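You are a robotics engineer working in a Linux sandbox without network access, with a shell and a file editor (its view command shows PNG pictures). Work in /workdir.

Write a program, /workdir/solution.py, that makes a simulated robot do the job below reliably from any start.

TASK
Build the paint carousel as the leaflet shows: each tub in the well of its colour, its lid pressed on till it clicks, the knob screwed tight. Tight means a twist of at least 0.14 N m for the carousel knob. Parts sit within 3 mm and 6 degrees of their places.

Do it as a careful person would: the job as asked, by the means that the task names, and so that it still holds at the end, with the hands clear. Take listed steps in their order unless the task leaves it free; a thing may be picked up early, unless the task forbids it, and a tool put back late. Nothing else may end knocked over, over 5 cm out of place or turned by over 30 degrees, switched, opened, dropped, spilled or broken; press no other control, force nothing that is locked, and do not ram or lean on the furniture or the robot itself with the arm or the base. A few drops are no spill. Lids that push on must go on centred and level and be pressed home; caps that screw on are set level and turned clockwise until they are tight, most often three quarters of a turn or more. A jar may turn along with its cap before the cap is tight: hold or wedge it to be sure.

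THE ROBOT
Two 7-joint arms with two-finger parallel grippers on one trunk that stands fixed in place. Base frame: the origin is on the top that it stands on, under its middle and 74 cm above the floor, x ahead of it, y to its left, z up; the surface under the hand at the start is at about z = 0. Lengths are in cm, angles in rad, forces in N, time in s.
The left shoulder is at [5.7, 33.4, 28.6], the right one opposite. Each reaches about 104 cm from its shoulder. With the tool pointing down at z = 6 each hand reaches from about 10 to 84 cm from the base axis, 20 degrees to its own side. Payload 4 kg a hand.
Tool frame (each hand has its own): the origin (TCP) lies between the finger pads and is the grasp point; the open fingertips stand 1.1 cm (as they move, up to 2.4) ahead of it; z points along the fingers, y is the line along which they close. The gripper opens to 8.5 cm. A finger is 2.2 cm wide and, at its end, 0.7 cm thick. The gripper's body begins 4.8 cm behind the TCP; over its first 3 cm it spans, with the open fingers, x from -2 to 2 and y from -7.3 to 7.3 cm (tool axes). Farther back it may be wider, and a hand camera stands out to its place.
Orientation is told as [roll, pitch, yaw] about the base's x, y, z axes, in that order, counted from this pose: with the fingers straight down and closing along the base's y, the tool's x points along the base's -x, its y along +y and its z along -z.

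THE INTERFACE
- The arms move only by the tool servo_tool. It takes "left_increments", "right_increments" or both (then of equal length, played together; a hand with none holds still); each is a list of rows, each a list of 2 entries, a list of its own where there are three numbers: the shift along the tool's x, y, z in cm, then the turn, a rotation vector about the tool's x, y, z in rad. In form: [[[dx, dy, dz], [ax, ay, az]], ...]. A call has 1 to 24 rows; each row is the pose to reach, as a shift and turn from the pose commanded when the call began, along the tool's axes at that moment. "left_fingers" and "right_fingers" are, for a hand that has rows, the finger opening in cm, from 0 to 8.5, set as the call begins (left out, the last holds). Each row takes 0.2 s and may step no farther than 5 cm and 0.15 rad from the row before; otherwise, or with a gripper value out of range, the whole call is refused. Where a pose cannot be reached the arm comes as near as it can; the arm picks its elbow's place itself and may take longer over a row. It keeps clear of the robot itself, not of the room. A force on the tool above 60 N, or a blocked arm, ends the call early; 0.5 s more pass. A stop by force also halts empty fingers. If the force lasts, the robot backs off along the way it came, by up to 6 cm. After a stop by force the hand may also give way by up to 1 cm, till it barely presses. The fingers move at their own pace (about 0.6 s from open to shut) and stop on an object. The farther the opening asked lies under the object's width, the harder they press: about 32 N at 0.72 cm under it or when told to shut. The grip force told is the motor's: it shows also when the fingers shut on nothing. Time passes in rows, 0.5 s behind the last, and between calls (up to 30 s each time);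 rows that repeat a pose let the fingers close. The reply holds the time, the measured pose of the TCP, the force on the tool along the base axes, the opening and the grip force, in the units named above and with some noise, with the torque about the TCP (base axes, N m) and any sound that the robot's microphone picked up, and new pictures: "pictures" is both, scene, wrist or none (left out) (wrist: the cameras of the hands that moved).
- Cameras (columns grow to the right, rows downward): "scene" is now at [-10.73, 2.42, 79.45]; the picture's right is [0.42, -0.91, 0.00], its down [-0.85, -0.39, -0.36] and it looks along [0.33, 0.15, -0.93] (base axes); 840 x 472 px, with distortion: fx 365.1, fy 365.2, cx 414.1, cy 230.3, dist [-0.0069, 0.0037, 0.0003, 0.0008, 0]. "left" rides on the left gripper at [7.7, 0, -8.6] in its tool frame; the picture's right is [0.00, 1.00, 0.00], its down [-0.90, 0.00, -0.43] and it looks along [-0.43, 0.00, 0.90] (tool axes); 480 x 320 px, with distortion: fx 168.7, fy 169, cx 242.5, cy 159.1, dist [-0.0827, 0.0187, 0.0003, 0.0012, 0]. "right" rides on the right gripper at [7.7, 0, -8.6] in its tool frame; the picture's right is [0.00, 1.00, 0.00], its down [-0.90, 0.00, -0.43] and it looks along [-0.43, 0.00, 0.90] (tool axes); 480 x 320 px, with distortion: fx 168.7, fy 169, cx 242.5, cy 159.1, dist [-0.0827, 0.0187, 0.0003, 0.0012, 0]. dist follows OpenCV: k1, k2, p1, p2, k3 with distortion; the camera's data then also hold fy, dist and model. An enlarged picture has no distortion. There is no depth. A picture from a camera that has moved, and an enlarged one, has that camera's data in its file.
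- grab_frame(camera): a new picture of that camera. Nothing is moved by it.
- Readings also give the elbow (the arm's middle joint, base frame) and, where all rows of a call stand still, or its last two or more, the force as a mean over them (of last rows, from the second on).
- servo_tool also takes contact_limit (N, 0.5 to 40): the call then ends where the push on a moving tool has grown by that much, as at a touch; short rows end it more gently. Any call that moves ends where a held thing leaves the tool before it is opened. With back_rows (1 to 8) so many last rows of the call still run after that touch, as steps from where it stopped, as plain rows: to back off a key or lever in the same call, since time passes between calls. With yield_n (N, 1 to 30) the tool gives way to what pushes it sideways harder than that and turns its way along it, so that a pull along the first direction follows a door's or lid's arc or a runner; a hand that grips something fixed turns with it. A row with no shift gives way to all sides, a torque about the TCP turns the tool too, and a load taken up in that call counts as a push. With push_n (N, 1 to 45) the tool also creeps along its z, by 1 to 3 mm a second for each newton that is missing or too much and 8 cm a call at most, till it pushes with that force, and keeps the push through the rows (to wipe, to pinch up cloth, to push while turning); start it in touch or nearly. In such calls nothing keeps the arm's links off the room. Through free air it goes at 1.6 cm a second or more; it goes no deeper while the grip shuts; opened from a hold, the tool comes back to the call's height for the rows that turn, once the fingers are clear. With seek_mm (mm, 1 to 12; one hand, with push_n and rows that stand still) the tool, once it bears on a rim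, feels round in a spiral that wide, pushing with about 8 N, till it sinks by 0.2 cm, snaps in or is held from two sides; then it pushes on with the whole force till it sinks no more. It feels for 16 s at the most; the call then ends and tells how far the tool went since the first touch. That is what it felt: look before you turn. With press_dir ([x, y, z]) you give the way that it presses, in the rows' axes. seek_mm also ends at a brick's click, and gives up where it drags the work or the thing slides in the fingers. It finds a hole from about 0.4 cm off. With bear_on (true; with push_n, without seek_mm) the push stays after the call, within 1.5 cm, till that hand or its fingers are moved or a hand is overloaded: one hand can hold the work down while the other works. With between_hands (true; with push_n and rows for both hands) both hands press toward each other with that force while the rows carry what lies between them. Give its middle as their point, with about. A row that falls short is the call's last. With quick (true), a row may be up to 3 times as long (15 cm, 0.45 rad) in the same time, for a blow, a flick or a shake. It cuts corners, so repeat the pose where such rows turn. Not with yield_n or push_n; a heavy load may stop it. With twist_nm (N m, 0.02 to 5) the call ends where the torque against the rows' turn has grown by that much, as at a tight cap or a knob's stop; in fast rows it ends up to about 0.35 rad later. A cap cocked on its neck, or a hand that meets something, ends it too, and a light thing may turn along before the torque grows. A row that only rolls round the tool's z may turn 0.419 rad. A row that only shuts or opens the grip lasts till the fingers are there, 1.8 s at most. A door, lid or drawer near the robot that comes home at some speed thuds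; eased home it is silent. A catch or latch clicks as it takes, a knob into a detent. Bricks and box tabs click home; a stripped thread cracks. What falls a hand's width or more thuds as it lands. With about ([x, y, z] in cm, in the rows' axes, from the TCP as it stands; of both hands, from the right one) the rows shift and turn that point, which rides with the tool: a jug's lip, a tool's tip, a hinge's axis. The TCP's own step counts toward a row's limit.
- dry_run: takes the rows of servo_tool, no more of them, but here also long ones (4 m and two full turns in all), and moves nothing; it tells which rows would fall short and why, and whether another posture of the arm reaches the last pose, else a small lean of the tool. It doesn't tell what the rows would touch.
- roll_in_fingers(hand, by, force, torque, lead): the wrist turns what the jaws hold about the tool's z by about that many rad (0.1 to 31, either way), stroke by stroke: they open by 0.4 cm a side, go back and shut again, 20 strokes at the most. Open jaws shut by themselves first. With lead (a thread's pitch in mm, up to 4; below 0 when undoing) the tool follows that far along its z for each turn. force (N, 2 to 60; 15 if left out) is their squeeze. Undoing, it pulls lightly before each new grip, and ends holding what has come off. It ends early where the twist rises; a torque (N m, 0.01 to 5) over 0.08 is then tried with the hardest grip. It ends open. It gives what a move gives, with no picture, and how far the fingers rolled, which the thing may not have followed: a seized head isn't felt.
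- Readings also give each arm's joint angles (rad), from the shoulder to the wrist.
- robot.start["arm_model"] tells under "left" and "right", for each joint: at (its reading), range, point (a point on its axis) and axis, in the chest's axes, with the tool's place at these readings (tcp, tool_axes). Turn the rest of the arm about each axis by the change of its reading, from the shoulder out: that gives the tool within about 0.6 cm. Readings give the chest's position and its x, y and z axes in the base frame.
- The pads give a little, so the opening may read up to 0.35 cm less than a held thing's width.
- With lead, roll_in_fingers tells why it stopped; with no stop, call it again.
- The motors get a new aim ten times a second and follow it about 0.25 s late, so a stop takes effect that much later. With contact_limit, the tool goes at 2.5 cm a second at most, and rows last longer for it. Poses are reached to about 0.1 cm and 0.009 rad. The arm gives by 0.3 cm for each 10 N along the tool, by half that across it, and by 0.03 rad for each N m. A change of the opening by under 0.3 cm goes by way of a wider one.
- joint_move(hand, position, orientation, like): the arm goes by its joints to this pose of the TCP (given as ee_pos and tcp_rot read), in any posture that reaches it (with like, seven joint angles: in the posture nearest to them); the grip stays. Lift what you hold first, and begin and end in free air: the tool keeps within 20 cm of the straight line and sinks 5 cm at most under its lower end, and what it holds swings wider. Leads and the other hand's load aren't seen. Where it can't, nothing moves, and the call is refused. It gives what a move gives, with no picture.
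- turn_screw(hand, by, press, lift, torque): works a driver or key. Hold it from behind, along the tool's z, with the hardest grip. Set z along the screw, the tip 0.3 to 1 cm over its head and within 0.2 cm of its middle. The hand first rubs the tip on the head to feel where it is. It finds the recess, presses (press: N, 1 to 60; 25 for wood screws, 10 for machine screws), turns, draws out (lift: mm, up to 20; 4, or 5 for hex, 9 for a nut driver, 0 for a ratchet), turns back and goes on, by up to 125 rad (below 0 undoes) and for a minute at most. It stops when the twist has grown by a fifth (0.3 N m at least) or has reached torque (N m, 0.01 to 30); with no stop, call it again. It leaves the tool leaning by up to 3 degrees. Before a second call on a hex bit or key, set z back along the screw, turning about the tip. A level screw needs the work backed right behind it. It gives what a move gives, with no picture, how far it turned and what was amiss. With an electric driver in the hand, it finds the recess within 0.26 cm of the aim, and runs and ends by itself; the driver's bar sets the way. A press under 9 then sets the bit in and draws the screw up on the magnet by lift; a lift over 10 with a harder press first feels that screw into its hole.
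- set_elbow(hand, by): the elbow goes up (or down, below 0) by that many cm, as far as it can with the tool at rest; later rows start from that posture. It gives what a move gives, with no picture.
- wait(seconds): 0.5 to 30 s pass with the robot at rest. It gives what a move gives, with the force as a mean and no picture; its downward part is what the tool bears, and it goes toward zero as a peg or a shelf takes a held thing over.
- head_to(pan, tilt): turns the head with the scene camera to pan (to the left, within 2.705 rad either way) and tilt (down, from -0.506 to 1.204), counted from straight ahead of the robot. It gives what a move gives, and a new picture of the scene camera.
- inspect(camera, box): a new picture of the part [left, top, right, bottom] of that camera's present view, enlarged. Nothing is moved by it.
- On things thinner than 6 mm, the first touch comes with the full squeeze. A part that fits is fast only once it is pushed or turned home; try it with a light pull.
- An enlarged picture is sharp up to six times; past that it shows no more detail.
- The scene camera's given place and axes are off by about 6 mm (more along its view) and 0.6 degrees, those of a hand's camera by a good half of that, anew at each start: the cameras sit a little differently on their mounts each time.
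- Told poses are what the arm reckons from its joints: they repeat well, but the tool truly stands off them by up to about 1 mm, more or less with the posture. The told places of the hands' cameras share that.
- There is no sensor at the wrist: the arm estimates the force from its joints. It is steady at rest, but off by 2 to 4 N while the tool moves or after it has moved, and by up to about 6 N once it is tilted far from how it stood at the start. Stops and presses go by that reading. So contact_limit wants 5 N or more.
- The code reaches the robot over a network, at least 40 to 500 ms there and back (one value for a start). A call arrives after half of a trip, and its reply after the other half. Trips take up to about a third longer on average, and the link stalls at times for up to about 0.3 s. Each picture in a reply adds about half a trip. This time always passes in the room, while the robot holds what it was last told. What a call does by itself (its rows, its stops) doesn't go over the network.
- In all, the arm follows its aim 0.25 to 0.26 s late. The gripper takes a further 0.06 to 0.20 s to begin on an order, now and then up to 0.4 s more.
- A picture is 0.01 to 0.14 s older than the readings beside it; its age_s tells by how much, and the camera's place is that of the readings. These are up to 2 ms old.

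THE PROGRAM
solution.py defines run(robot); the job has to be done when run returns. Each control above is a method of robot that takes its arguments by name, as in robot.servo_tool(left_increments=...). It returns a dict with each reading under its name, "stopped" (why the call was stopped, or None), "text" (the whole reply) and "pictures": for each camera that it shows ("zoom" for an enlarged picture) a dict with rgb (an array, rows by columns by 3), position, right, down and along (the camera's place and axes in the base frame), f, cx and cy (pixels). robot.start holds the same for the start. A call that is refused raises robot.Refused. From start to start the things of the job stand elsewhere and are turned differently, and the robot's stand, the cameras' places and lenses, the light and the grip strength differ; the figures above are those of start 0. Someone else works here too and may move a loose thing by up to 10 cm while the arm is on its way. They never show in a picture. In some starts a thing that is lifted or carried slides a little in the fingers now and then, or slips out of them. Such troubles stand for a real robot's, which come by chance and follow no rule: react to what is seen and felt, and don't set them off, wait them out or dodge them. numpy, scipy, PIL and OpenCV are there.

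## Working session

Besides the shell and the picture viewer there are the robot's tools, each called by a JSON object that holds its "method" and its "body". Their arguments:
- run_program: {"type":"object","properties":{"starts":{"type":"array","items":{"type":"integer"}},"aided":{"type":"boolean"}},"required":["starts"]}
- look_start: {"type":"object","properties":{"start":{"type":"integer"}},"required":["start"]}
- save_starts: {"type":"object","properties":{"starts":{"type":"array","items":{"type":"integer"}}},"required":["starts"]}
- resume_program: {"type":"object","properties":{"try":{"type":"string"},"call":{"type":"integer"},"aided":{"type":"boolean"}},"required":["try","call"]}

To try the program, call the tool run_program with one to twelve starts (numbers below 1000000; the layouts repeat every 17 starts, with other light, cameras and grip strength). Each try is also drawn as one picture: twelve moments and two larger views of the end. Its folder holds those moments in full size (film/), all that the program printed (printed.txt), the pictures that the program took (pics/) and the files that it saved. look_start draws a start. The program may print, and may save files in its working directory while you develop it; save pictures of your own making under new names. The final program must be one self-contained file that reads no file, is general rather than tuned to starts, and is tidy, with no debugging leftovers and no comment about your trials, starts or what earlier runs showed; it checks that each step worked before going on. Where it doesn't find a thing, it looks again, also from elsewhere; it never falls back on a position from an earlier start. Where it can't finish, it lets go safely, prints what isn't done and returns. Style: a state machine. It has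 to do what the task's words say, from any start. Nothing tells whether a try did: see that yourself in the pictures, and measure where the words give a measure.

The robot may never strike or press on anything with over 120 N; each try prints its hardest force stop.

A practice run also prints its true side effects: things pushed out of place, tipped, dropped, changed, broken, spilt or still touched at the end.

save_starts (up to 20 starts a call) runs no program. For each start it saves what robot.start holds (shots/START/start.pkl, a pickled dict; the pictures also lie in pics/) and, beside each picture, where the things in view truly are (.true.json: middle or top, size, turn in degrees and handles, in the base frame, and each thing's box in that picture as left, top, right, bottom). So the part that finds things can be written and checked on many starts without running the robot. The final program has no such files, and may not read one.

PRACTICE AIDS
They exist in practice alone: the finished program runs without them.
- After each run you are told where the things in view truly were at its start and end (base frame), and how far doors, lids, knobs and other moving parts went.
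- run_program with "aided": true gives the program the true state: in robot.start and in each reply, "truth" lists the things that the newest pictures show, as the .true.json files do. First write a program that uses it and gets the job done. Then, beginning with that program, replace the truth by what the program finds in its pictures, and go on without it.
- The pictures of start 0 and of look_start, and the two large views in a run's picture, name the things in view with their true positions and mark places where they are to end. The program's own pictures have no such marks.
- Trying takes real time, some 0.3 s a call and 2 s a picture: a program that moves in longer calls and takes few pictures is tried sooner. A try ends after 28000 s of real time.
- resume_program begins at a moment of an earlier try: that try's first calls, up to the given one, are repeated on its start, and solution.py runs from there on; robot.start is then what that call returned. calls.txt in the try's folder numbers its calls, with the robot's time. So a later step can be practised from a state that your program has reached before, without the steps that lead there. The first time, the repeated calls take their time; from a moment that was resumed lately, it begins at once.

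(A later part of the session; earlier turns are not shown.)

```bash
cd /workdir; cat src/35_world.py src/40_robot.py
```

```text
# ---------------------------------------------------------------- what is where

@dataclass(eq=False)
class Part:
    name: str
    shape: Shape
    paint: str
    width: float  # where the fingers take it,
    grab: float  # which is this far above its bottom
    floor: float  # the height of its bottom in the finished carousel
    after: "Part" = None  # what has to be in place before it
    pose: Pose = None
    fast: bool = False  # screwed tight or clicked on
    done: bool = False
    failures: int = 0
    blanks: list = field(default_factory=list)  # where it seemed to be and was not
    tried: list = field(default_factory=list)  # the grasps that failed

    @property
    def stands(self):
        return self.pose.tilt < 0.8

    def balls(self):
        """The part as balls (x, y, z, radius) in its own frame."""
        if self.shape is TURNTABLE:
            return np.array([(*point[:2], -0.9, 0.9) for point in 7.5 * heading(np.arange(36) * np.pi / 18)]
                            + [(0, 0, 0, 1.8)])
        rim = (self.shape.radius - 0.4) * heading(np.arange(8) * np.pi / 4)
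        return np.array([(x, y, end * (self.shape.half - 0.45), 0.5) for x, y, _ in rim for end in (-1, 1)])

    def columns(self):
        """The part as upright columns (x, y, radius, top)."""
        shape, (x, y, z) = self.shape, self.pose.p
        if shape is TURNTABLE:
            return [(x, y, shape.radius, z), (x, y, self.width / 2, z + shape.half)]
        radius = shape.radius + 0.25 * shape.half * np.sin(self.pose.tilt)
        return [(x, y, radius, z + shape.drop(self.pose))]


class World:
    def __init__(self, body):
        self.ring = Part("bearing ring", RING, "brown", 3.4, 0.5, 1.8)
        self.turntable = Part("turntable", TURNTABLE, "white", 3.25, 2.75, 2.9, self.ring)
        self.grip = Part("carrying grip", GRIP, "brown", 2.4, 2.2, 6.5, self.turntable)
        self.knob = Part("knob", KNOB, "black", 3.2, 0.65, 10.25, self.grip)
        self.tubs = [Part(f"{colour} tub", TUB, colour, 3.2, 2.4, 3.7, self.knob) for colour in COLOURS]
        self.lids = [Part(f"{tub.paint} lid", LID, tub.paint, 3.5, 0.5, 7.0, tub) for tub in self.tubs]
        self.parts = [self.ring, self.turntable, self.grip, self.knob, *self.tubs, *self.lids]
        self.body = self.fixtures = np.array(body, float)  # as columns: the robot's stand, and all that is no part
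        self.post = None  # the point of the table under the post
        self.spots = np.zeros((0, 3))  # flat places to set a part down (x, y, radius)

    def columns(self, *left_out):
        columns = [column for part in self.parts if part.pose and part not in left_out for column in part.columns()]
        if self.post is not None:
            columns += [(*self.post[:2], radius, top) for radius, top in ((6.5, 0.9), (4.5, 1.5), (0.5, FOOT.height))]
        return np.vstack([self.fixtures, *columns])

    def seat(self, part):
        """Where a part's middle is to end."""
        place = self.post
        if part.paint in COLOURS:
            place = self.turntable.pose.apply(WELL_PLACES[COLOURS.index(part.paint)])
        return np.r_[place[:2], part.floor + part.shape.half]

    def seated(self, part):
        """Whether a part sits where it belongs; the knob may still be high on its thread."""
        if part.pose is None or (part.after and not part.after.done):
            return False
        off = part.pose.p - self.seat(part)
        return norm(off[:2]) < 0.45 and -0.35 < off[2] < (0.9 if part is self.knob else 0.35) and part.pose.tilt < 0.1

    def in_the_way(self, part):
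        """Whether a part lies where the turntable would hit it or shut it in."""
        return (not self.turntable.done and part not in (self.ring, self.turntable) and part.pose is not None
                and norm((part.pose.p - self.post)[:2]) < TURNTABLE.radius + (3.2 if part.stands else 6))

    def covered(self, point, view):
        """Whether a known thing stands at a point or before it."""
        ray = view.on_plane(view.project(point), 0.8) + np.arange(0, 40, 0.5)[:, None] * unit(view.camera.p - point)
        columns = self.columns()
        return clearance(np.column_stack([ray, np.full(len(ray), 0.2)]), columns[columns[:, 2] < 3]) < 0

    def floors(self, point):
        """The heights on which a part that shows at a point may rest."""
        on_turntable = self.turntable.pose and norm((point - self.turntable.pose.p)[:2]) < 11
        return (0.45, self.turntable.pose.p[2] - 0.6) if on_turntable else (0.45,)

    def locate(self, view):
        """Finds the carousel, as far as it is built, in a picture. Gives whether it shows."""
        table = self.turntable
        fit = find_turntable(view, table.floor, 0.015) if table.done else find_foot(view, 0.05)
        if fit.support < 0.27 or fit.length < 15:
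            return False
        self.post = fit.pose.p * [1, 1, 0]
        for part in self.parts:
            if part.done:
                part.pose = Pose(self.seat(part), fit.pose.R)
        return True

    def scan(self, view, sought=None):
        """Gives poses to the missing parts that show in a picture. For the sought one a hint is enough."""
        if self.turntable.pose is None:
            fit = find_turntable(view, 0.45, 0.05)
            self.turntable.pose = fit.pose if fit.support > 0.33 else None
        missing = [part for part in self.parts if part.pose is None]
        for paint in (*COLOURS, "black", "brown"):
            parts = [part for part in missing if part.paint == paint]
            places = (point for point in likely_places(view, paint) if not self.covered(point, view)) if parts else ()
            sightings = [(*fit_loose(part, point, view, self.floors(point)), part)
                         for point in itertools.islice(places, 18) for part in parts]
            for worth, pose, part in sorted(sightings, key=lambda sighting: -sighting[0]):
                doubts = [part is not sought, len(self.floors(pose.p)) > 1, *(norm(pose.p - at) < 2.5 for at in part.blanks)]
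                if part.pose is None and worth > 1 + 4.5 * sum(doubts) and not self.covered(pose.p, view):
                    part.pose = pose

    def note_fixtures(self, view):
        self.fixtures = np.vstack([self.body, find_leaflet(view), find_heaps(view)])

    def note_spots(self, view):
        corners = np.vstack([self.post + 6 * heading(np.arange(6.0)), *(part.pose.p for part in self.parts if part.pose)])
        sides = ConvexHull(corners[:, :2]).equations
        among = (GRID[..., :2] @ sides[:, :2].T + sides[:, 2]).max(-1) < 4
        wood = from_above(view, painted(view, "brown") * (1 - painted(view, "black")), 0.5) > 0.5
        lab = from_above(view, view.lab, 0.5)
        room = ndimage.distance_transform_edt(wood & (norm(lab - blurred(lab, 0.5)) < 2.2)) * CELL
        self.spots = np.dstack([GRID[..., :2], room])[::3, ::3][(among & (room > 2.4))[::3, ::3]]


# ---------------------------------------------------------------- the robot

class Trouble(Exception):
    """A step did not go as planned."""


class Link:
    """Calls the robot, and keeps its newest readings and the sounds it has heard."""

    def __init__(self, robot):
        self.robot, self.readings, self.sounds = robot, dict(robot.start), []

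    def call(self, control, **arguments):
        try:
            reply = getattr(self.robot, control)(**arguments)
        except self.robot.Refused as refusal:
            raise Trouble(f"{control} was refused: {refusal}") from None
        self.readings.update(reply)
        if "heard" in reply:
            self.sounds.append(str(reply["heard"]))
        return reply


class Camera:
    """Takes enlarged pictures. `error` leads from the camera's told pose to its true one."""

    def __init__(self, link, name):
        self.link, self.name, self.error = link, name, Pose()
        self.lens = link.call("grab_frame", camera=name)["pictures"][name]
        self.size, self.gain = np.array(self.lens["rgb"].shape[1::-1]), colour_gain(self.lens["rgb"])

    @staticmethod
    def told(picture):
        axes = np.column_stack([picture[name] for name in ("right", "down", "along")])
        return Pose(np.array(picture["position"], float), Rotation.from_matrix(axes).as_matrix())

    def pixel(self, local):
        """Where points of the camera's frame show in its whole picture."""
        flat = local[..., :2] / np.maximum(local[..., 2:], 1.0)
        square = np.minimum((flat**2).sum(-1, keepdims=True), 3.0)
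        k1, k2 = self.lens.get("dist", (0, 0))[:2]
        return [self.lens["cx"], self.lens["cy"]] + self.lens["f"] * flat * (1 + k1 * square + k2 * square**2)

    def enlarge(self, middle, times):
        half = self.size / (2 * np.clip(times, 1, 6))
        middle = np.clip(middle, half, self.size - half)
        box = np.rint(np.r_[middle - half, middle + half]).astype(int).tolist()
        picture = self.link.call("inspect", camera=self.name, box=box)["pictures"]["zoom"]
        centre = np.array([picture["cx"], picture["cy"]]) - 0.5
        return View(picture["rgb"] * self.gain, picture["f"], centre, self.told(picture) * self.error)

    def panorama(self, low, high, times):
        """One large picture of the box from `low` to `high`, put together from enlarged ones."""
        low, high, tile = np.maximum(low, 0), np.minimum(high, self.size), self.size / times
        counts = np.ceil((high - low) / (0.96 * tile)).astype(int)
        middles = itertools.product(*map(np.linspace, low + tile / 2, high - tile / 2, counts))
        tiles = [self.enlarge(np.array(middle), times) for middle in middles]
        f = self.lens["f"] * times
        centre = np.max([view.centre * f / view.f for view in tiles], 0)
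        size = (centre + np.max([(view.size - view.centre) * f / view.f for view in tiles], 0)).astype(int)
        total = np.zeros((*size[::-1], 4), np.float32)
        for view in tiles:
            k = f / view.f
            fade = np.outer(*(np.minimum(np.bartlett(n + 2)[1:-1], 0.1) for n in view.size[::-1]))[..., None]
            layers = (np.dstack([view.rgb, np.ones_like(fade)]) * fade).astype(np.float32)
            total += cv2.warpAffine(layers, np.column_stack([k * np.eye(2), centre - k * view.centre]), tuple(size))
        return View(total[..., :3] / np.maximum(total[..., 3:], 1e-9), f, centre, tiles[0].camera)


DOWN = np.diag([-1.0, 1.0, -1.0])  # the tool's axes at roll, pitch and yaw 0
PAD_HALF = 1.1
PALM = 4.8
WRIST = 30.95
WRIST_REACH = (26.0, 72.3)
UNSEEN = (0, 0, 200, 4.0)  # a column for the small parts that may stand anywhere


def attitude(angles):
    return Rotation.from_euler("xyz", angles).as_matrix() @ DOWN


def angles_of(pose):
    return Rotation.from_matrix(pose.R @ DOWN).as_euler("xyz")


def fingertip(opening):
    """How far the fingertips stand ahead of the tool's origin."""
    return 2.45 - 5.7 + np.sqrt(5.7**2 - (opening / 2 - 0.55)**2)


def hand_balls(opening, closed=None):
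    """The hand as balls (x, y, z, radius) in its own frame, with fingers that may move to `closed`."""
    balls = [(0, 0, -PALM - 2.3, 2.3), (0, 0, -11.5, 4.6), (0, 0, -16, 5.5), (0, 0, -22, 5.5), (0, 0, -29, 5.5),
             (8.0, 0, -9.8, 2.9), (5.5, 0, -13, 2.5)]
    for width, side in itertools.product({opening, opening if closed is None else closed}, (-1, 1)):
        tip, pad = fingertip(width), width / 2
        balls += [(x, side * (pad + 0.37), tip - 0.4, 0.42) for x in (-0.72, 0, 0.72)]
        balls += [(x, side * (pad + 0.75), tip - back, 0.78) for x in (-0.4, 0.4) for back in (1.3, 2.4, 3.5)]
        balls += [(0, side * (pad + 1.6), tip - 5.3, 1.7), (0, side * (width / 4 + 3.1), -PALM - 1.6, 2.2)]
    return np.array(balls, float)


def carried(balls, pose):
    return np.column_stack([pose.apply(balls[:, :3]), balls[:, 3]])


def clearance(balls, columns):
    """The least gap between balls and upright columns (x, y, radius, top)."""
    beside = cdist(balls[:, :2], columns[:, :2]) - columns[:, 2]
    above = balls[:, 2:3] - columns[:, 3]
    gaps = np.hypot(np.maximum(beside, 0), np.maximum(above, 0)) + np.minimum(np.maximum(beside, above), 0)
    return (gaps - balls[:, 3:]).min(initial=50.0)


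def lift_over(balls, columns, margin):
    """How far balls have to rise to pass over the columns."""
    near = cdist(balls[:, :2], columns[:, :2]) < columns[:, 2] + balls[:, 3:] + margin
    return (columns[:, 3] + margin + balls[:, 3:] - balls[:, 2:3])[near].max(initial=0.0)


def line(a, b, step=4.0, swing_step=0.13):
    """Poses from a (left out) straight to b."""
    spin = Rotation.from_matrix(b.R @ a.R.T).as_rotvec()
    count = int(np.ceil(max(norm(b.p - a.p) / step, norm(spin) / swing_step, 1)))
    return [Pose(a.p + t * (b.p - a.p), turn(t * spin) @ a.R) for t in np.arange(1, count + 1) / count]


class Arm:
    def __init__(self, link, name):
        self.link, self.name = link, name
        model = link.readings["arm_model"][name]
        points = np.array(model["point"] + [model["tcp"]]) + link.readings["chest position"]
        self.root, self.bones, self.axes = points[0], np.diff(points, axis=0), unit(np.array(model["axis"]))
        self.zero, self.limits, self.tool_axes = np.array(model["at"]), np.array(model["range"]), model["tool_axes"]
        self.shoulder = np.r_[points[0, :2], points[1, 2]]
        aside = 0.96 * np.sign(self.shoulder[1])
        self.rest = Pose(self.shoulder + 30 * heading(aside) + 12 * UP, attitude([0, 0, aside + np.pi]))
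        self.rest_joints = [aside * self.axes[0, 2], 0, 0, 1.55, 0, 1.6, 0]
        self.camera = Camera(link, name)
        self.mount = self.pose.inverse() * Camera.told(self.camera.lens)
        self.gripping = None  # the width of what the fingers hold

    def reading(self, name):
        return np.float64(self.link.readings[f"{self.name}_{name}"])

    @property
    def pose(self):
        return Pose(self.reading("ee_pos"), attitude(self.reading("tcp_rot")))

    @property
    def resting(self):
        return norm(self.pose.p - self.rest.p) < 2

    # ---- looking

    def look(self, point, radius):
        """A picture that spans `radius` round a point."""
        local = (self.pose * self.mount * self.camera.error).inverse().apply(point)
        times = self.camera.size[1] * max(local[2], 1.0) / (2 * radius * self.camera.lens["f"])
        return self.camera.enlarge(self.camera.pixel(local), times)

    def tool_in(self, view):
        """Where the tool stood when a picture was taken."""
        return view.camera * (self.mount * self.camera.error).inverse()

    # ---- planning

    def strain(self, pose):
        """How far a pose puts the wrist outside its reach; below zero inside it."""
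        distance = norm(pose.p - WRIST * pose.axis - self.shoulder)
        return max(WRIST_REACH[0] - distance, distance - WRIST_REACH[1])

    def skeleton(self, joints):
        """The joints' places (the tool's last) and axes, and the tool's axes."""
        turns = turn(self.axes * (joints - self.zero)[:, None])
        frame, points, axes = np.eye(3), [self.root], []
        for axis, rotation, bone in zip(self.axes, turns, self.bones):
            axes.append(frame @ axis)
            frame = frame @ rotation
            points.append(points[-1] + frame @ bone)
        return np.array(points), np.array(axes), frame @ np.transpose(self.tool_axes)

    def can_follow(self, path, columns):
        """Whether the servo, which moves the joints as little as it can, gets along a path in the clear."""
        joints = self.reading("joint angles")
        low, high = np.minimum(self.limits[:, 0] + 0.04, joints - 0.02), np.maximum(self.limits[:, 1] - 0.04, joints + 0.02)
        for pose in path:
            for _ in range(3):
                points, axes, frame = self.skeleton(joints)
                miss = np.r_[(pose.p - points[7]) / 100, np.cross(frame.T, pose.R.T).sum(0) / 2]
                slopes = np.hstack([np.cross(axes, points[7] - points[:7]) / 100, axes])
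                joints = joints + slopes @ np.linalg.solve(slopes.T @ slopes + 1e-5 * np.eye(6), miss)
            forearm = np.column_stack([np.linspace(points[3], points[5], 6), np.full(6, 6.0)])
            if norm(miss) > 0.005 or (joints < low).any() or (joints > high).any() \
                    or forearm[:, 2].min() < 12 or clearance(forearm, columns[columns[:, 3] < 30]) < 0.5:
                return False
        return True

    def route(self, goal, balls, columns, long_way):
        """Poses from here to the goal, round the shoulder and over all that stands between."""
        start, first = self.pose, angles_of(self.pose)
        change = wrap(angles_of(goal) - first)
        change[2] -= long_way * np.copysign(2 * np.pi, change[2])
        ends = np.array([start.p, goal.p]) - self.shoulder
        sweep = wrap(bearing(ends[1]) - bearing(ends[0]))
        t = np.linspace(0, 1, 2 + int(max(norm(goal.p - start.p) / 3, norm(change) / 0.125)))
        chord = ends[0] + t[:, None] * (ends[1] - ends[0])
        radius = np.maximum(norm(chord[:, :2]), min(30, *norm(ends[:, :2])))
        places = self.shoulder + radius[:, None] * heading(bearing(ends[0]) + t * sweep) + chord * UP
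        poses = [Pose(p, R) for p, R in zip(places, attitude(first + t[:, None] * change))]
        low = np.vstack([columns[columns[:, 3] < 30], UNSEEN])
        lifts = np.array([lift_over(carried(balls, pose), low, 1.6) for pose in poses])
        floor = ndimage.maximum_filter1d(np.where(lifts > 0, places[:, 2] + lifts, 0), 3)
        floor = np.maximum(floor, places[:, 2])
        arch = np.minimum(np.maximum.accumulate(floor), np.maximum.accumulate(floor[::-1])[::-1])
        corners = [start] + [pose.moved((z - pose.p[2]) * UP) for pose, z in zip(poses, arch)] + [goal]
        return [pose for a, b in zip(corners, corners[1:]) if norm(a.p - b.p) + abs(a.R - b.R).max() > 1e-6
                for pose in line(a, b, 4.5, 0.14)] or [goal]

    def plan(self, goals, balls, columns):
        """A route to the first goal after which the others can be reached in straight lines, or None."""
        onward = [pose for a, b in zip(goals, goals[1:]) for pose in line(a, b)]
        for long_way in (False, True):
            route = self.route(goals[0], balls, columns, long_way)
            swept = np.vstack([carried(balls, pose) for pose in route[1:] + goals[:1]])
            if clearance(swept, columns[columns[:, 3] >= 30]) > -0.1 and self.can_follow(route + onward, columns):
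                return route
        return None

    def admits(self, route, onward):
        """Whether the robot's own check, which knows its body, passes a route and the poses after it."""
        picks = np.unique(np.linspace(0, len(route) - 1, 24 - len(onward)).round().astype(int))
        try:
            reply = self.link.call("dry_run", **{f"{self.name}_increments": self.rows([route[k] for k in picks] + onward)})
        except Trouble:
            return False
        return "fall short" not in reply["text"]

    # ---- moving

    def rows(self, path):
        back = self.pose.inverse()
        return [[(back * pose).p.tolist(), Rotation.from_matrix((back * pose).R).as_rotvec().tolist()] for pose in path]

    def servo(self, path, fingers=None, **options):
        """Follows a path. Gives False where a limit set in `options` ended it early."""
        if fingers is not None:
            options[f"{self.name}_fingers"] = float(fingers)
        path = list(path)
        while path:
            path = line(self.pose, path[0], 4.9, 0.148) + path[1:]
            stopped = self.link.call("servo_tool", **{f"{self.name}_increments": self.rows(path[:24])}, **options)["stopped"]
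            path = path[24:]
            if self.gripping and ("left the tool" in (stopped or "") or self.reading("opening") < self.gripping - 0.6):
                self.gripping = None
                raise Trouble("it left the fingers")
            if stopped and "asked" not in stopped:
                raise Trouble(stopped)
            if stopped:
                return False
        return True

    def move(self, goal, step=3.0, **options):
        return self.servo(line(self.pose, goal, step), **options)

    def travel(self, route, fingers=None):
        self.servo(route, fingers)
        if norm(self.pose.p - route[-1].p) > 0.4:
            self.move(route[-1])
        if norm(self.pose.p - route[-1].p) > 0.6 or abs(self.pose.R - route[-1].R).max() > 0.05:
            raise Trouble(f"the {self.name} arm fell short")

    def set_fingers(self, opening):
        self.gripping = None
        self.servo([self.pose] * 2, opening)

    def grip(self, width):
        self.set_fingers(width - 1.0)
        if abs(self.reading("opening") - width + 0.1) < 0.4:
            self.gripping = width
        return self.gripping is not None

    def park(self, columns):
        """Takes the empty hand up over all things, and the arm aside into its plainest posture."""
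        if self.resting:
            return
        away = (self.pose.p - self.shoulder) * [1, 1, 0]
        high = Pose(self.shoulder + np.clip(norm(away), 24, 52) * unit(away) + 9 * UP, attitude(angles_of(self.pose) * UP))
        self.servo(self.route(high, hand_balls(self.reading("opening")), columns, False))
        self.link.call("joint_move", hand=self.name, position=self.rest.p.tolist(),
                       orientation=angles_of(self.rest).tolist(), like=[float(q) for q in self.rest_joints])
```

```bash
cd /workdir; sed -n 1,330p src/50_job.py
```

```text
# ---------------------------------------------------------------- the hands at work

YAWS = np.arange(24) * np.pi / 12
LEANS = (0, 0.12, -0.12, 0.26, -0.26, 0.4, -0.4, 0.52, -0.52, 0.78)  # above zero the hand's camera is uppermost
ROOM = 1.3  # how much wider than a part the fingers open


def grasps(part):
    """Ways to take a part, as (cost, tool pose). The tool leans from the part's axis about the closing line."""
    shape, pose, tip = part.shape, part.pose, fingertip(part.width)
    middle = pose.apply((part.grab - shape.half) * UP) if part.stands else pose.p
    corners = [(x * PAD_HALF, y * (part.width / 2 + 1.2), tip) for x in (-1, 1) for y in (-1, 1)]
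    leans = LEANS[:5] if shape is TURNTABLE else LEANS if part.stands else (1.05, 0.9, 2.62)
    for lean, yaw in itertools.product(leans, YAWS):
        R = pose.R @ attitude([0, lean, yaw + bearing(pose.R[2])])
        cornerward = -0.7 * np.sin(2 * lean) * abs(pose.axis[2]) * (shape.half < 1)  # a flat part meets the pads' low corners
        tool = Pose(middle - R @ [cornerward, 0, tip - min(0.8, 0.68 * part.grab)], R)
        short = max(0.0, pose.p[2] - shape.drop(pose) + 0.14 - tool.apply(corners)[:, 2].min())
        if R[2, 2] < -0.45 and R[2, 0] > -0.6 and short < 0.25:
            repeats = sum(max(0.0, abs(R[:, 1] @ other.R[:, 1]) - 0.6) for other in part.tried)
            cost = 3 * abs(lean) + 2 * (abs(lean) > 0.2) + 5 * short + 2 * abs(R[2, 1]) + 6 * repeats
            yield cost, tool.moved(short / R[2, 2] * tool.axis)


def ledges(part, view):
    """Rates a grasp by the edges, such as a board's, that its fingertips would reach across."""
    pixels, angle, weight = view.edges
    points = view.on_plane(pixels, 0.9)
    normals = np.cross(unit(view.on_plane(pixels + heading(angle + np.pi / 2)[:, :2], 0.9) - points), UP)
    offsets = (points - part.pose.p) * [1, 1, 0]
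    distance = abs((offsets * normals).sum(1))
    weight = weight * (abs(norm(offsets) - part.shape.radius - 2) < 1.3) * (distance > part.shape.radius - 0.4)

    def rate(tool):
        span = abs(normals @ tool.R[:, :2]) @ [PAD_HALF, (part.width + ROOM) / 2 + 0.8]
        low = tool.apply([0, 0, fingertip(part.width)])[2] < 1.0
        return low * min(3.0, weight @ np.clip(span + 0.2 - distance, 0, 0.4) / view.scale(part.pose.p))

    return rate


class Hands:
    """Both arms. One works at a time, and the other waits aside."""

    def __init__(self, link):
        self.arms = [Arm(link, "left"), Arm(link, "right")]
        self.world = World([(*arm.shoulder[:2], 6.5, 36) for arm in self.arms] + [(0, 0, 4.8, 8), (0, 0, 3.0, 70)])
        self.held, self.hold = None, None  # the part in the fingers, and its pose in the tool's frame

    def park(self, but=None):
        for arm in sorted(self.arms, key=lambda arm: -arm.pose.p[2]):
            if arm is not but:
                arm.park(self.world.columns())

    def go(self, options, arms=None, opening=None, target=None):
        """Options are (cost, poses). Takes a hand to the first pose of the cheapest option whose poses are all
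        in reach and clear of all things but the target, and gives these poses."""
        options, arms = list(options), arms or [self.arm]
        width = opening or self.arm.reading("opening")
        hand = hand_balls(target.width + ROOM, target.width) if target else hand_balls(width)
        load = np.vstack([hand, carried(self.held.balls(), self.hold)]) if self.held else hand
        columns, rated = self.world.columns(self.held, target), []
        for (cost, poses), arm in itertools.product(options, arms):
            strain = max(arm.strain(pose) for pose in poses)
            gap = clearance(np.vstack([carried(hand, pose) for pose in poses]), columns) if strain < 0 else -1
            if gap > -0.1:
                effort = 0.15 * abs(wrap(angles_of(poses[0]) - angles_of(arm.pose))[2]) + 0.5 * (arm is not self.arm)
                rated.append((cost + 2 * max(1.5 - gap, 0)**2 + 0.15 * max(strain + 4, 0) + effort, arm, poses))
        for fresh in (False, True):
            if fresh and not self.held:
                self.park()
            for _, arm, poses in sorted(rated, key=lambda option: option[0])[:70]:
                route = arm.plan(poses, load, self.world.columns(self.held))
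                if route:
                    self.park(but=arm)
                    if arm.admits(route, poses[1:]):
                        self.arm = arm
                        arm.travel(route, opening)
                        return poses
        raise Trouble("no clear way leads there")

    def go_over(self, point, offset, arms=None, opening=None, yaw=None):
        """Takes a hand to where it has a point at an offset in its own frame."""
        turns = [(lean, angle, attitude([0, lean, angle])) for lean in LEANS for angle in YAWS]
        self.go([(6 * abs(lean) + (0 if yaw is None else 2 * abs(wrap(angle - yaw))), [Pose(point - R @ offset, R)])
                 for lean, angle, R in turns], arms, opening)

    def tool_for(self, middle, axis=UP, spin=0.0):
        """The tool's pose that puts the held part's middle and axis there, turned by `spin` from how it is now."""
        now = self.arm.pose * self.hold
        return Pose(middle, turn(spin * UP) @ swing(now.axis, axis) @ now.R) * self.hold.inverse()

    @property
    def bottom(self):
        """The height of the held part's lowest point."""
        pose = self.arm.pose * self.hold
        return pose.p[2] - self.held.shape.half if pose.tilt < 0.1 else pose.p[2] - self.held.shape.drop(pose)

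    def take(self, part):
        if not self.arm.grip(part.width):
            self.arm.set_fingers(part.width + ROOM)
            raise Trouble("the fingers did not get it")
        hold = self.arm.pose.inverse() * part.pose
        self.held = part
        self.hold = Pose(hold.p * [1, 0, 1], swing(hold.axis, unit(hold.axis * [1, 0, 1])) @ hold.R)

    def measure_hold(self):
        """Looks how the part sits in the fingers by now."""
        shape, arm = self.held.shape, self.arm
        view = arm.look((arm.pose * self.hold).p, min(shape.radius, 3) + 1.7)
        tool, fits = arm.tool_in(view), []
        for tip in (0, -0.25, 0.25):
            guess = slide(shape, tool * Pose(self.hold.p, turn([0, tip, 0]) @ self.hold.R), view, 1.0).pose
            fits.append(refine(shape, guess, [view], [0.3, 0.1, 0.15, 0.01, 0.1, 0.05], tool.R, start=7))
        fit = max(fits, key=lambda fit: fit.merit)
        if fit.support < 0.3:
            raise Trouble("it does not show between the fingers")
        self.hold = tool.inverse() * fit.pose

    def lower(self, middle, step, axis=UP):
        """Lowers the held part toward a place till it touches something."""
        return not self.arm.move(self.tool_for(middle, axis), step, contact_limit=7)

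    def let_go(self):
        part, self.held = self.held, None
        part.pose = self.arm.pose * self.hold
        self.arm.set_fingers(part.width + ROOM)
        self.arm.move(self.arm.pose.moved(-3.5 * self.arm.pose.axis), 1.0)

    def rise(self):
        """Straight up, till the fingers and what they hold are clear."""
        pose, post = self.arm.pose, self.world.post
        height = 9 if post is None or norm((pose.p - post)[:2]) > 12 else 17.5
        if pose.p[2] < height:
            self.arm.move(pose.moved((height - pose.p[2]) * UP), 1.2)


# ---------------------------------------------------------------- the job

State = Enum("State", "SURVEY CALIBRATE CHART CHOOSE SEARCH APPROACH GRASP SET_DOWN CARRY MOUNT CHECK SCREW PRESS "
                      "REVIEW RECOVER FINISH END")
PATIENCE = 12  # failures with one part before it is given up


class Job:
    """Each state is a method that gives the next state. Trouble in any of them leads to RECOVER."""

    def __init__(self, robot):
        self.link = Link(robot)
        self.hands, self.head = Hands(self.link), Camera(self.link, "scene")
        self.world = self.hands.world
        self.part = self.world.ring  # the part in work
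        self.view = None  # the last close picture of it
        self.aim = None  # where its middle goes, as measured from close by
        self.reviews = 0

    @property
    def arm(self):
        return self.hands.arm

    def run(self):
        state = State.SURVEY
        while state is not State.END:
            try:
                state = getattr(self, state.name.lower())()
            except Trouble as trouble:
                print(f"{state.name.lower()}, {self.part.name}: {trouble}")
                state = State.RECOVER

    # ---- looking about

    def overview(self):
        self.hands.park()
        self.link.call("head_to", pan=0, tilt=1.08)
        back = Camera.told(self.link.readings["pictures"]["scene"]).inverse()
        corners = self.head.pixel(back.apply([[0, -70, 0], [0, 70, 0], [100, 0, 0]]))
        return self.head.panorama(corners.min(0), corners.max(0), 3.0)

    def wide_views(self):
        """Pictures of the table: round the hand, from the head, then from the hands, first where the head is blind."""
        near = [] if self.arm.resting else [self.arm.pose.p * [1, 1, 0]]
        left, right = (arm.shoulder * [1, 1.55, 0] + [16, 0, 0] for arm in self.hands.arms)
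        grid = [np.array([x, y, 0.0]) for x in (35, 58, 78) for y in (0, 28, -28, 55, -55) if np.hypot(x, y) < 84]
        places = [(point, 20, None) for point in near] + [None] + [(point, 26, None) for point in (left, np.array([14.0, 0, 0]), right)]
        places += [(point, 26, yaw) for point in near + [left] for yaw in (0, 2.1, -2.1)] + [(point, 28, None) for point in grid]
        for place in places:
            if place is None:
                yield self.overview()
                continue
            try:
                self.hands.go_over(place[0], [2, 0, place[1]], self.hands.arms, 8.5, place[2])
            except Trouble:
                continue
            yield self.arm.camera.panorama([20, 0], self.arm.camera.size - [20, 120], 2.4)

    def survey(self):
        view = self.overview()
        self.world.note_fixtures(view)
        for view in itertools.chain([view], self.wide_views()):
            if self.world.locate(view):
                return State.CALIBRATE
        print("the carousel's foot is nowhere to be seen")
        return State.FINISH

    def calibrate(self):
        """Finds how each hand's camera really sits, from pictures of the foot taken from several poses."""
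        for arm in self.hands.arms:
            self.hands.go_over(self.world.post, [2, 0, 27], [arm], 8.5)
            views = [arm.look(self.world.post, 17)]
            if not self.world.locate(views[0]):
                raise Trouble("the foot is not where it was")
            yaw, foot = angles_of(arm.pose)[2], Pose(self.world.post + FOOT.half * UP)
            for offset, spin in (([0, 0, 19], 0.8), ([6, 0, 15.5], 0), ([0, 0, 15.5], -0.8)):
                self.hands.go_over(self.world.post, offset, yaw=yaw + spin)
                views.append(arm.look(self.world.post + 3 * UP, 10))
            fit = refine(FOOT, foot, views, [1, 1, 1e-4, 1e-5, 1e-5, 1e-5], start=14,
                         camera_spread=[0.3, 0.3, 0.5, 0.008, 0.008, 0.008])
            if min(refine(FOOT, fit.pose, [view], [1e-3] * 6, start=1).support for view in views) < 0.45:
                raise Trouble("the pictures of the foot disagree")
            arm.camera.error, self.world.post = arm.camera.error * fit.camera_error, fit.pose.p * [1, 1, 0]
        return State.CHART

    def chart(self):
        view = self.overview()
        shift = self.world.post + FOOT.half * UP - find_foot(view, 0.5).pose.p
        if norm(shift) < 4:
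            error = Pose(shift @ view.camera.R)
            self.head.error, view.camera = self.head.error * error, view.camera * error
        self.world.note_fixtures(view)
        self.world.scan(view)
        self.world.note_spots(view)
        return State.CHOOSE

    def choose(self):
        left = [part for part in self.world.parts if not part.done and part.failures < PATIENCE]
        ready = [part for part in left if part.after is None or part.after.done]
        if not ready:
            return State.REVIEW
        missing = [part for part in left if part.pose is None]
        self.part = (missing + [part for part in left if self.world.ring.done and self.world.in_the_way(part)] + ready)[0]
        return State.SEARCH if missing else State.APPROACH

    def search(self):
        for view in self.wide_views():
            self.world.scan(view, self.part)
            if self.part.pose:
                return State.CHOOSE
        self.part.failures += PATIENCE // 2
        raise Trouble("it is nowhere to be seen")

    def examine(self):
        """Looks closely at where the part is thought to be, and corrects its pose."""
        part, world, point = self.part, self.world, self.part.pose.p
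        floor = point[2] - part.shape.drop(part.pose)
        self.view = self.arm.look(point, part.shape.radius + 3)
        if part is world.turntable:
            fit = find_turntable(self.view, floor, 0.05)
            seen, pose = part if fit.support > 0.33 and fit.length > 100 else None, fit.pose
        else:
            floors = (floor, *(other for other in world.floors(point) if abs(other - floor) > 1))
            patch = self.view.around(point, 1.2)
            rivals = [other for other in world.parts if other is part or (
                not other.done and other is not world.turntable and not world.seated(part)
                and painted(patch, other.paint).mean() > 0.2)]
            worth, pose, seen = max(((*fit_loose(other, point, self.view, floors), other) for other in rivals),
                                    key=lambda sighting: sighting[0] + 2 * (sighting[2] is part))
            seen = seen if worth > 3 else None
        if seen:
            seen.pose = pose
        if seen is not part:
            part.pose = None
            part.blanks.append(point)
            raise Trouble("it is not where it seemed to be")

    # ---- fetching

    def approach(self):
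        part, point = self.part, self.part.pose.p
        places = [Pose(place + 2 * UP, DOWN) for place in (point, self.world.post + 8 * UP)]
        strains = [sum(max(arm.strain(place) + 4, 0) for place in places) + 1.5 * (arm is not self.arm) for arm in self.hands.arms]
        arm = self.hands.arms[(np.argmin(strains) + (part.failures % 3 == 2)) % 2]
        self.hands.go_over(point, [0, 0, 10], [arm], part.width + ROOM)
        return State.CHECK if self.world.seated(part) else self.examine() or State.GRASP

    def grasp(self):
        part, hands = self.part, self.hands
        ledge, back = ledges(part, self.view), 1.2 + (part.shape.height - part.grab + 0.7 if part.stands else 2.6)
        above, tool = hands.go([(cost + ledge(tool), [tool.moved(-back * tool.axis), tool]) for cost, tool in grasps(part)],
                               hands.arms, part.width + ROOM, part)
        view, planned = self.arm.look(part.pose.p, min(part.shape.radius, 4) + 1.8), part.pose
        part.pose = refine(part.shape, planned, [self.view, view], [0.3, 0.3, 0.3, 0.1, 0.1, 0.1], start=9).pose
        if refine(part.shape, part.pose, [view], [0.03] * 6, start=2).support < 0.3:
            raise Trouble("it has moved")
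        tool = Pose(part.pose.p, swing(planned.axis, part.pose.axis)) * tool.moved(-planned.p)
        part.tried.append(tool)
        self.arm.move(tool.moved((0.6 - back) * tool.axis))
        for _ in range(2):
            if self.arm.move(tool, 0.3, contact_limit=7):
                break
        if norm(self.arm.pose.p - tool.p) > 0.3:
            raise Trouble("the fingers met something")
        hands.take(part)
        self.arm.move(self.arm.pose.moved(3 * UP), 0.6)
        part.tried.clear()
        part.blanks.clear()
        self.link.sounds.clear()
        return State.CARRY if self.may_mount() else State.SET_DOWN

    def may_mount(self):
        part, lean = self.part, np.pi - self.hands.hold.tilt
        limit = {self.world.knob: 0.06, self.world.turntable: 0.35}.get(part, 0.2)
        return ((part.after is None or part.after.done) and part.failures < PATIENCE and lean < limit
                and self.arm.strain(Pose(self.world.seat(part) + 3 * UP, DOWN)) < 0)

    def set_down(self):
        """Stands the part on a free spot; one that was upside down is laid on its side first."""
        part, hands, world = self.part, self.hands, self.world
        with contextlib.suppress(Trouble):
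            hands.measure_hold()
        now, columns = self.arm.pose * hands.hold, world.columns(part)
        axis = UP if hands.hold.tilt > 1.8 else (self.arm.pose.R @ turn([0, hands.hold.tilt, 0]))[:, 0]
        drop = part.shape.drop(Pose(R=swing(UP, axis)))
        spots = []
        for x, y, room in [*world.spots, (*part.pose.p[:2], 0)]:
            middle = np.array([x, y, drop])
            gap = min(clearance(np.array([[x, y, 0, part.shape.radius]]), columns), norm(middle - world.post) - 13)
            strain = sum(np.clip(arm.strain(Pose(middle, DOWN)) + 6, 0, 8) for arm in (*hands.arms, self.arm))
            spots.append((max(5 - gap, 0)**2 / 3 + max(3.5 - room, 0) + 0.3 * strain + 0.04 * norm(middle - now.p), gap, middle))
        spots = sorted((spot for spot in spots if spot[1] > 0.2), key=lambda spot: spot[0])[:60:4]
```

```bash
cd /workdir; sed -n 331,700p src/50_job.py; cat dev/hook.py
```

```text
        tools = [(cost, hands.tool_for(middle, axis, spin)) for cost, _, middle in spots for spin in YAWS]
        _, tool = hands.go([(cost, [tool.moved(2 * UP), tool]) for cost, tool in tools], target=part)
        for _ in range(3):
            self.arm.move(tool.moved(-0.4 * UP), 0.15, contact_limit=7)
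            if hands.bottom < 1.2:
                hands.let_go()
                return State.CHOOSE
        world.spots = world.spots[norm(world.spots[:, :2] - (tool * hands.hold).p[:2]) > 5]
        raise Trouble("something is in the way there")

    # ---- building

    def carry(self):
        """Brings the part to the carousel, and sights its place from straight above."""
        part, hands, world = self.part, self.hands, self.world
        seat, options = world.seat(part), []
        over = np.r_[seat[:2], FOOT.height + 2.4 + part.shape.half]
        for spin in YAWS:
            high, low = hands.tool_for(over, spin=spin), hands.tool_for(seat + self.shortfall() * UP, spin=spin)
            aside = high.moved(-max(self.arm.mount.p[0], part.shape.radius + 2.3) * unit(high.R[:, 0] * [1, 1, 0]))
            if part is world.knob:
                options += [(-0.4 * count, [aside, high, *(hands.tool_for(seat, spin=spin - 0.7 * k) for k in range(count))])
                            for count in (4, 6, 8)]
            else:
                options.append((0, [aside, high, low]))
        self.first_turn = 0.7 * (len(hands.go(options, target=part)) - 3)
        view = self.arm.look(world.post + 3 * UP, 15)
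        view.screens = [(part.shape, self.arm.pose * hands.hold)]
        if not world.locate(view):
            raise Trouble("the carousel is not where it was")
        if norm(world.seat(part) - seat) > 1.0:
            raise Trouble("the carousel has moved")
        shape, top = {TUB: (WELL, part.floor + WELL.height), LID: (TUB, 7.5)}.get(part.shape, (STUD, FOOT.height))
        target = Pose(np.r_[world.seat(part)[:2], top - shape.half])
        view = self.arm.look(target.p, shape.radius + 1.2)
        fit = refine(shape, slide(shape, target, view, 0.3).pose, [view], [0.1, 0.1, 0.03, 0.01, 0.01, 0.01])
        if fit.support < 0.25:
            raise Trouble("its place does not show")
        self.aim, self.entry = np.r_[fit.pose.apply(shape.half * UP)[:2], seat[2]], top - part.floor
        self.arm.move(hands.tool_for(np.r_[self.aim[:2], over[2]]))
        hands.measure_hold()
        if not self.may_mount():
            raise Trouble("it has turned in the fingers")
        return State.MOUNT

    def shortfall(self):
        """How far over its seat the held part is when the palm has come down to the post."""
        if self.part.paint in COLOURS:
            return 0.0
        return max(0.0, FOOT.height + 0.35 - PALM - self.hands.hold.p[2] - self.world.seat(self.part)[2])

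    def mount(self):
        """Lowers the part into its place; where it catches on an edge, tries again a little to the side."""
        part, hands = self.part, self.hands
        rest = {KNOB: self.entry, LID: 0.05}.get(part.shape, self.shortfall())
        passed = max(rest, self.entry - 1.5)
        nudges = [np.zeros(3), *(0.035 * np.sqrt(k + 1) * heading(2.4 * k) for k in range(14))]
        self.arm.move(hands.tool_for(self.aim + (self.entry + 0.8) * UP), 1.5)
        height = self.entry + 0.35
        for nudge in nudges:
            self.arm.move(hands.tool_for(self.aim + nudge + height * UP))
            hands.lower(self.aim + nudge + (passed - 0.45) * UP, 0.1)
            height = hands.bottom - part.floor
            if height < passed + 0.2:
                break
            height += 0.45
        else:
            raise Trouble("it does not go in")
        if passed > rest:
            here = np.r_[(self.arm.pose * hands.hold).p[:2], self.aim[2]]
            for _ in range(4):
                if not hands.lower(here + (rest + 0.1) * UP, 0.35):
                    break
        if part is self.world.knob:
            here = (self.arm.pose * hands.hold).p
            spins = np.linspace(0, -self.first_turn, int(self.first_turn / 0.13))
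            if not self.arm.servo([hands.tool_for(here, spin=spin) for spin in spins], push_n=8, twist_nm=0.3):
                print("knob: twist")
        hands.let_go()
        return State.CHECK

    def check(self):
        part = self.part
        self.hands.rise()
        part.pose = Pose(self.world.seat(part) + 0.5 * (part is self.world.knob and not part.fast) * UP, part.pose.R)
        self.examine()
        if not self.world.seated(part):
            raise Trouble("it does not sit in its place")
        if not part.fast and part.shape in (KNOB, LID):
            return State.SCREW if part.shape is KNOB else State.PRESS
        part.done = True
        return State.CHOOSE

    def screw(self):
        part, arm = self.part, self.arm
        middle = part.pose.p
        for _ in range(5):
            place = middle + (fingertip(part.width) - part.shape.half + 0.2) * UP
            tools = [Pose(place, attitude([0, 0, yaw])) for yaw in YAWS]
            if norm(arm.pose.p - place) > 2:
                self.hands.go([(0, [tool.moved(2.5 * UP), tool]) for tool in tools], None, part.width + ROOM, part)
            for _ in range(2):
                arm.move(Pose(place, attitude(angles_of(arm.pose) * UP)), 0.5)
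            reply = self.link.call("roll_in_fingers", hand=arm.name, by=4 * np.pi, force=30, torque=0.25, lead=10 * PITCH)
            middle = np.r_[middle[:2], max(middle[2] - PITCH * reply["fingers rolled"] / (2 * np.pi), self.world.seat(part)[2])]
            if reply["stopped"]:
                break
        part.fast = True
        return State.CHECK

    def press(self):
        part, arm = self.part, self.arm
        top = part.pose.apply(part.shape.half * UP) + fingertip(0) * UP
        tools = [Pose(top, attitude([0, 0, yaw])) for yaw in YAWS]
        arm.set_fingers(0)
        _, tool = self.hands.go([(0, [tool.moved(1.2 * UP), tool]) for tool in tools], target=part)
        arm.move(tool.moved(-0.5 * UP), 0.15, contact_limit=6)
        for force in (20, 32):
            arm.servo([arm.pose] * 8, push_n=force)
            part.fast = any("snap" in sound or "click" in sound for sound in self.link.sounds)
            if part.fast:
                return State.CHECK
        raise Trouble("it did not click")

    # ---- ending

    def review(self):
        return State.FINISH

    def recover(self):
        part, hands = self.part, self.hands
        part.failures += 1
        with contextlib.suppress(Trouble):
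            hands.rise()
        if hands.held and not self.arm.gripping:
            pose, hands.held = self.arm.pose * hands.hold, None
            at_seat = part.after is None or part.after.done and norm((pose.p - self.world.seat(part))[:2]) < 1
            part.pose = Pose(np.r_[pose.p[:2], (part.floor if at_seat else 0.45) + part.shape.half], pose.R)
        if hands.held:
            if part.failures > PATIENCE + 3:
                return State.FINISH
            return State.CARRY if self.may_mount() and part.failures % 3 else State.SET_DOWN
        if len(self.world.spots) == 0:
            return State.SURVEY if part.failures < 5 else State.FINISH
        return State.CHOOSE

    def finish(self):
        with contextlib.suppress(Trouble):
            if self.hands.held:
                self.arm.move(self.arm.pose.moved(-self.hands.bottom * UP), 0.3, contact_limit=7)
                self.hands.let_go()
        with contextlib.suppress(Trouble):
            self.hands.rise()
            self.hands.park()
        left = [part.name for part in self.world.parts if not part.done]
        print("Not done: " + ", ".join(left) if left else "The carousel is built.")
        return State.END


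def run(robot):
    Job(robot).run()


# ======== development hook (not part of the final program)
import pickle, time, traceback
np.set_printoptions(precision=2, suppress=True, linewidth=200)
_LOG = open('log.txt', 'w', buffering=1); _J = {}; _N = [0]; _T = {}
def _log(*a): print(f"[{_J['job'].link.readings['time']:.0f}]" if _J else '', *a, file=_LOG)
def _tn(p): return {'turntable':'carousel turntable','knob':'carousel knob'}.get(p.name,p.name.replace(' tub',' paint tub').replace(' lid',' tub lid'))
def _ps(p): return None if p is None else f"{p.p} t{np.degrees(p.tilt):.1f}"
def _keep(tag, v):
    _N[0] += 1; j = _J['job']
    pickle.dump(dict(jpg=cv2.imencode('.png', v.rgb)[1], f=v.f, centre=v.centre, p=v.camera.p, R=v.camera.R, part=j.part.name,
                     pose=j.part.pose and (j.part.pose.p, j.part.pose.R), tool=(j.arm.pose.p, j.arm.pose.R), post=j.world.post,
                     hold=j.hands.hold and (j.hands.hold.p, j.hands.hold.R), truth=dict(_T)), open(f"v{_N[0]:03d}_{_J.get('state')}_{tag}.pkl", 'wb'))
def _wrap(cls, name, after):
    f = getattr(cls, name)
    def g(self, *a, **k):
        r = f(self, *a, **k); after(self, r, *a, **k); return r
    setattr(cls, name, g)
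_wrap(Arm, 'look', lambda s, r, *a: _keep('look', r))
_wrap(Camera, 'panorama', lambda s, r, *a: _keep('pan', r))
def _called(s, r, control, **k):
    for t in r.get('truth') or []:
        if 'centre' in t: _T[t['name']] = (t['centre'], t.get('tilt'), t.get('yaw'))
    h = 'left' if 'left_increments' in k or k.get('hand') == 'left' else 'right'
    if r.get('stopped') or 'heard' in r['text'] or control == 'roll_in_fingers' or 'push_n' in k or 'twist_nm' in k:
        _log('      call', control[:5], {a: b for a, b in k.items() if 'incr' not in a}, str(r.get('stopped'))[:60], 'HEARD ' + str(r.get('heard')) if 'heard' in r['text'] else '',
             r.get(h + '_ee_pos'), 'F', r.get(h + '_wrist_force'), 'T', r.get(h + '_wrist_torque'), r.get('fingers rolled', ''))
    if control == 'dry_run' and 'fall short' in r['text']: _log('      dry', r['text'][:160].replace('\n', ' '))
_wrap(Link, 'call', _called)
_wrap(Hands, 'go', lambda s, r, *a, **k: _log('    at', s.arm.name, s.arm.pose.p, angles_of(s.arm.pose), 'q', s.arm.reading('joint angles').round(1)))
_wrap(Hands, 'take', lambda s, r, *a: _log('    took', _ps(s.hold), s.arm.reading('opening'), s.arm.reading('grasp_force')))
_wrap(Hands, 'measure_hold', lambda s, r: _log(f'    hold v{_N[0]}', _ps(s.hold), s.hold.axis))
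_wrap(World, 'locate', lambda s, r, v: _log(f'    locate v{_N[0]}', r and round(r, 2), s.post))
_wrap(World, 'scan', lambda s, r, *a: _log(f'    scan v{_N[0]} missing', [p.name for p in s.parts if p.pose is None]))
_fl = fit_loose
def fit_loose(part, *a):
    r = _fl(part, *a)
    if _J.get('state') not in ('chart', 'search') and r[0] > -3: _log(f'    fit v{_N[0]}', part.name, round(r[0], 1), _ps(r[1]), 'true', _T.get(_tn(part)))
    return r
_rf = refine
def refine(shape, pose, views, spread, *a, **k):
    r = _rf(shape, pose, views, spread, *a, **k)
    if _J.get('state') in ('grasp', 'carry', 'calibrate', 'review') or shape is TURNTABLE: _J.setdefault('sup', []).append(round(float(r.support), 2))
    return r
def _state(name):
    f = getattr(Job, name)
    def g(self):
        _J.update(job=self, state=name, sup=[]); _log(name.upper(), self.part.name, _ps(self.part.pose) if name in ('approach', 'screw', 'press') else self.aim if name == 'mount' else '')
        try:
            return f(self)
        except Trouble as t:
            _log('  !!! TROUBLE', name, self.part.name, t, self.arm.pose.p); raise
        except Exception:
            _log(traceback.format_exc()); raise
        finally:
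            if _J['sup']: _log('    supports', _J['sup'])
    setattr(Job, name, g)
for _s in State:
    if _s is not State.END and _s is not State.CHOOSE: _state(_s.name.lower())
```

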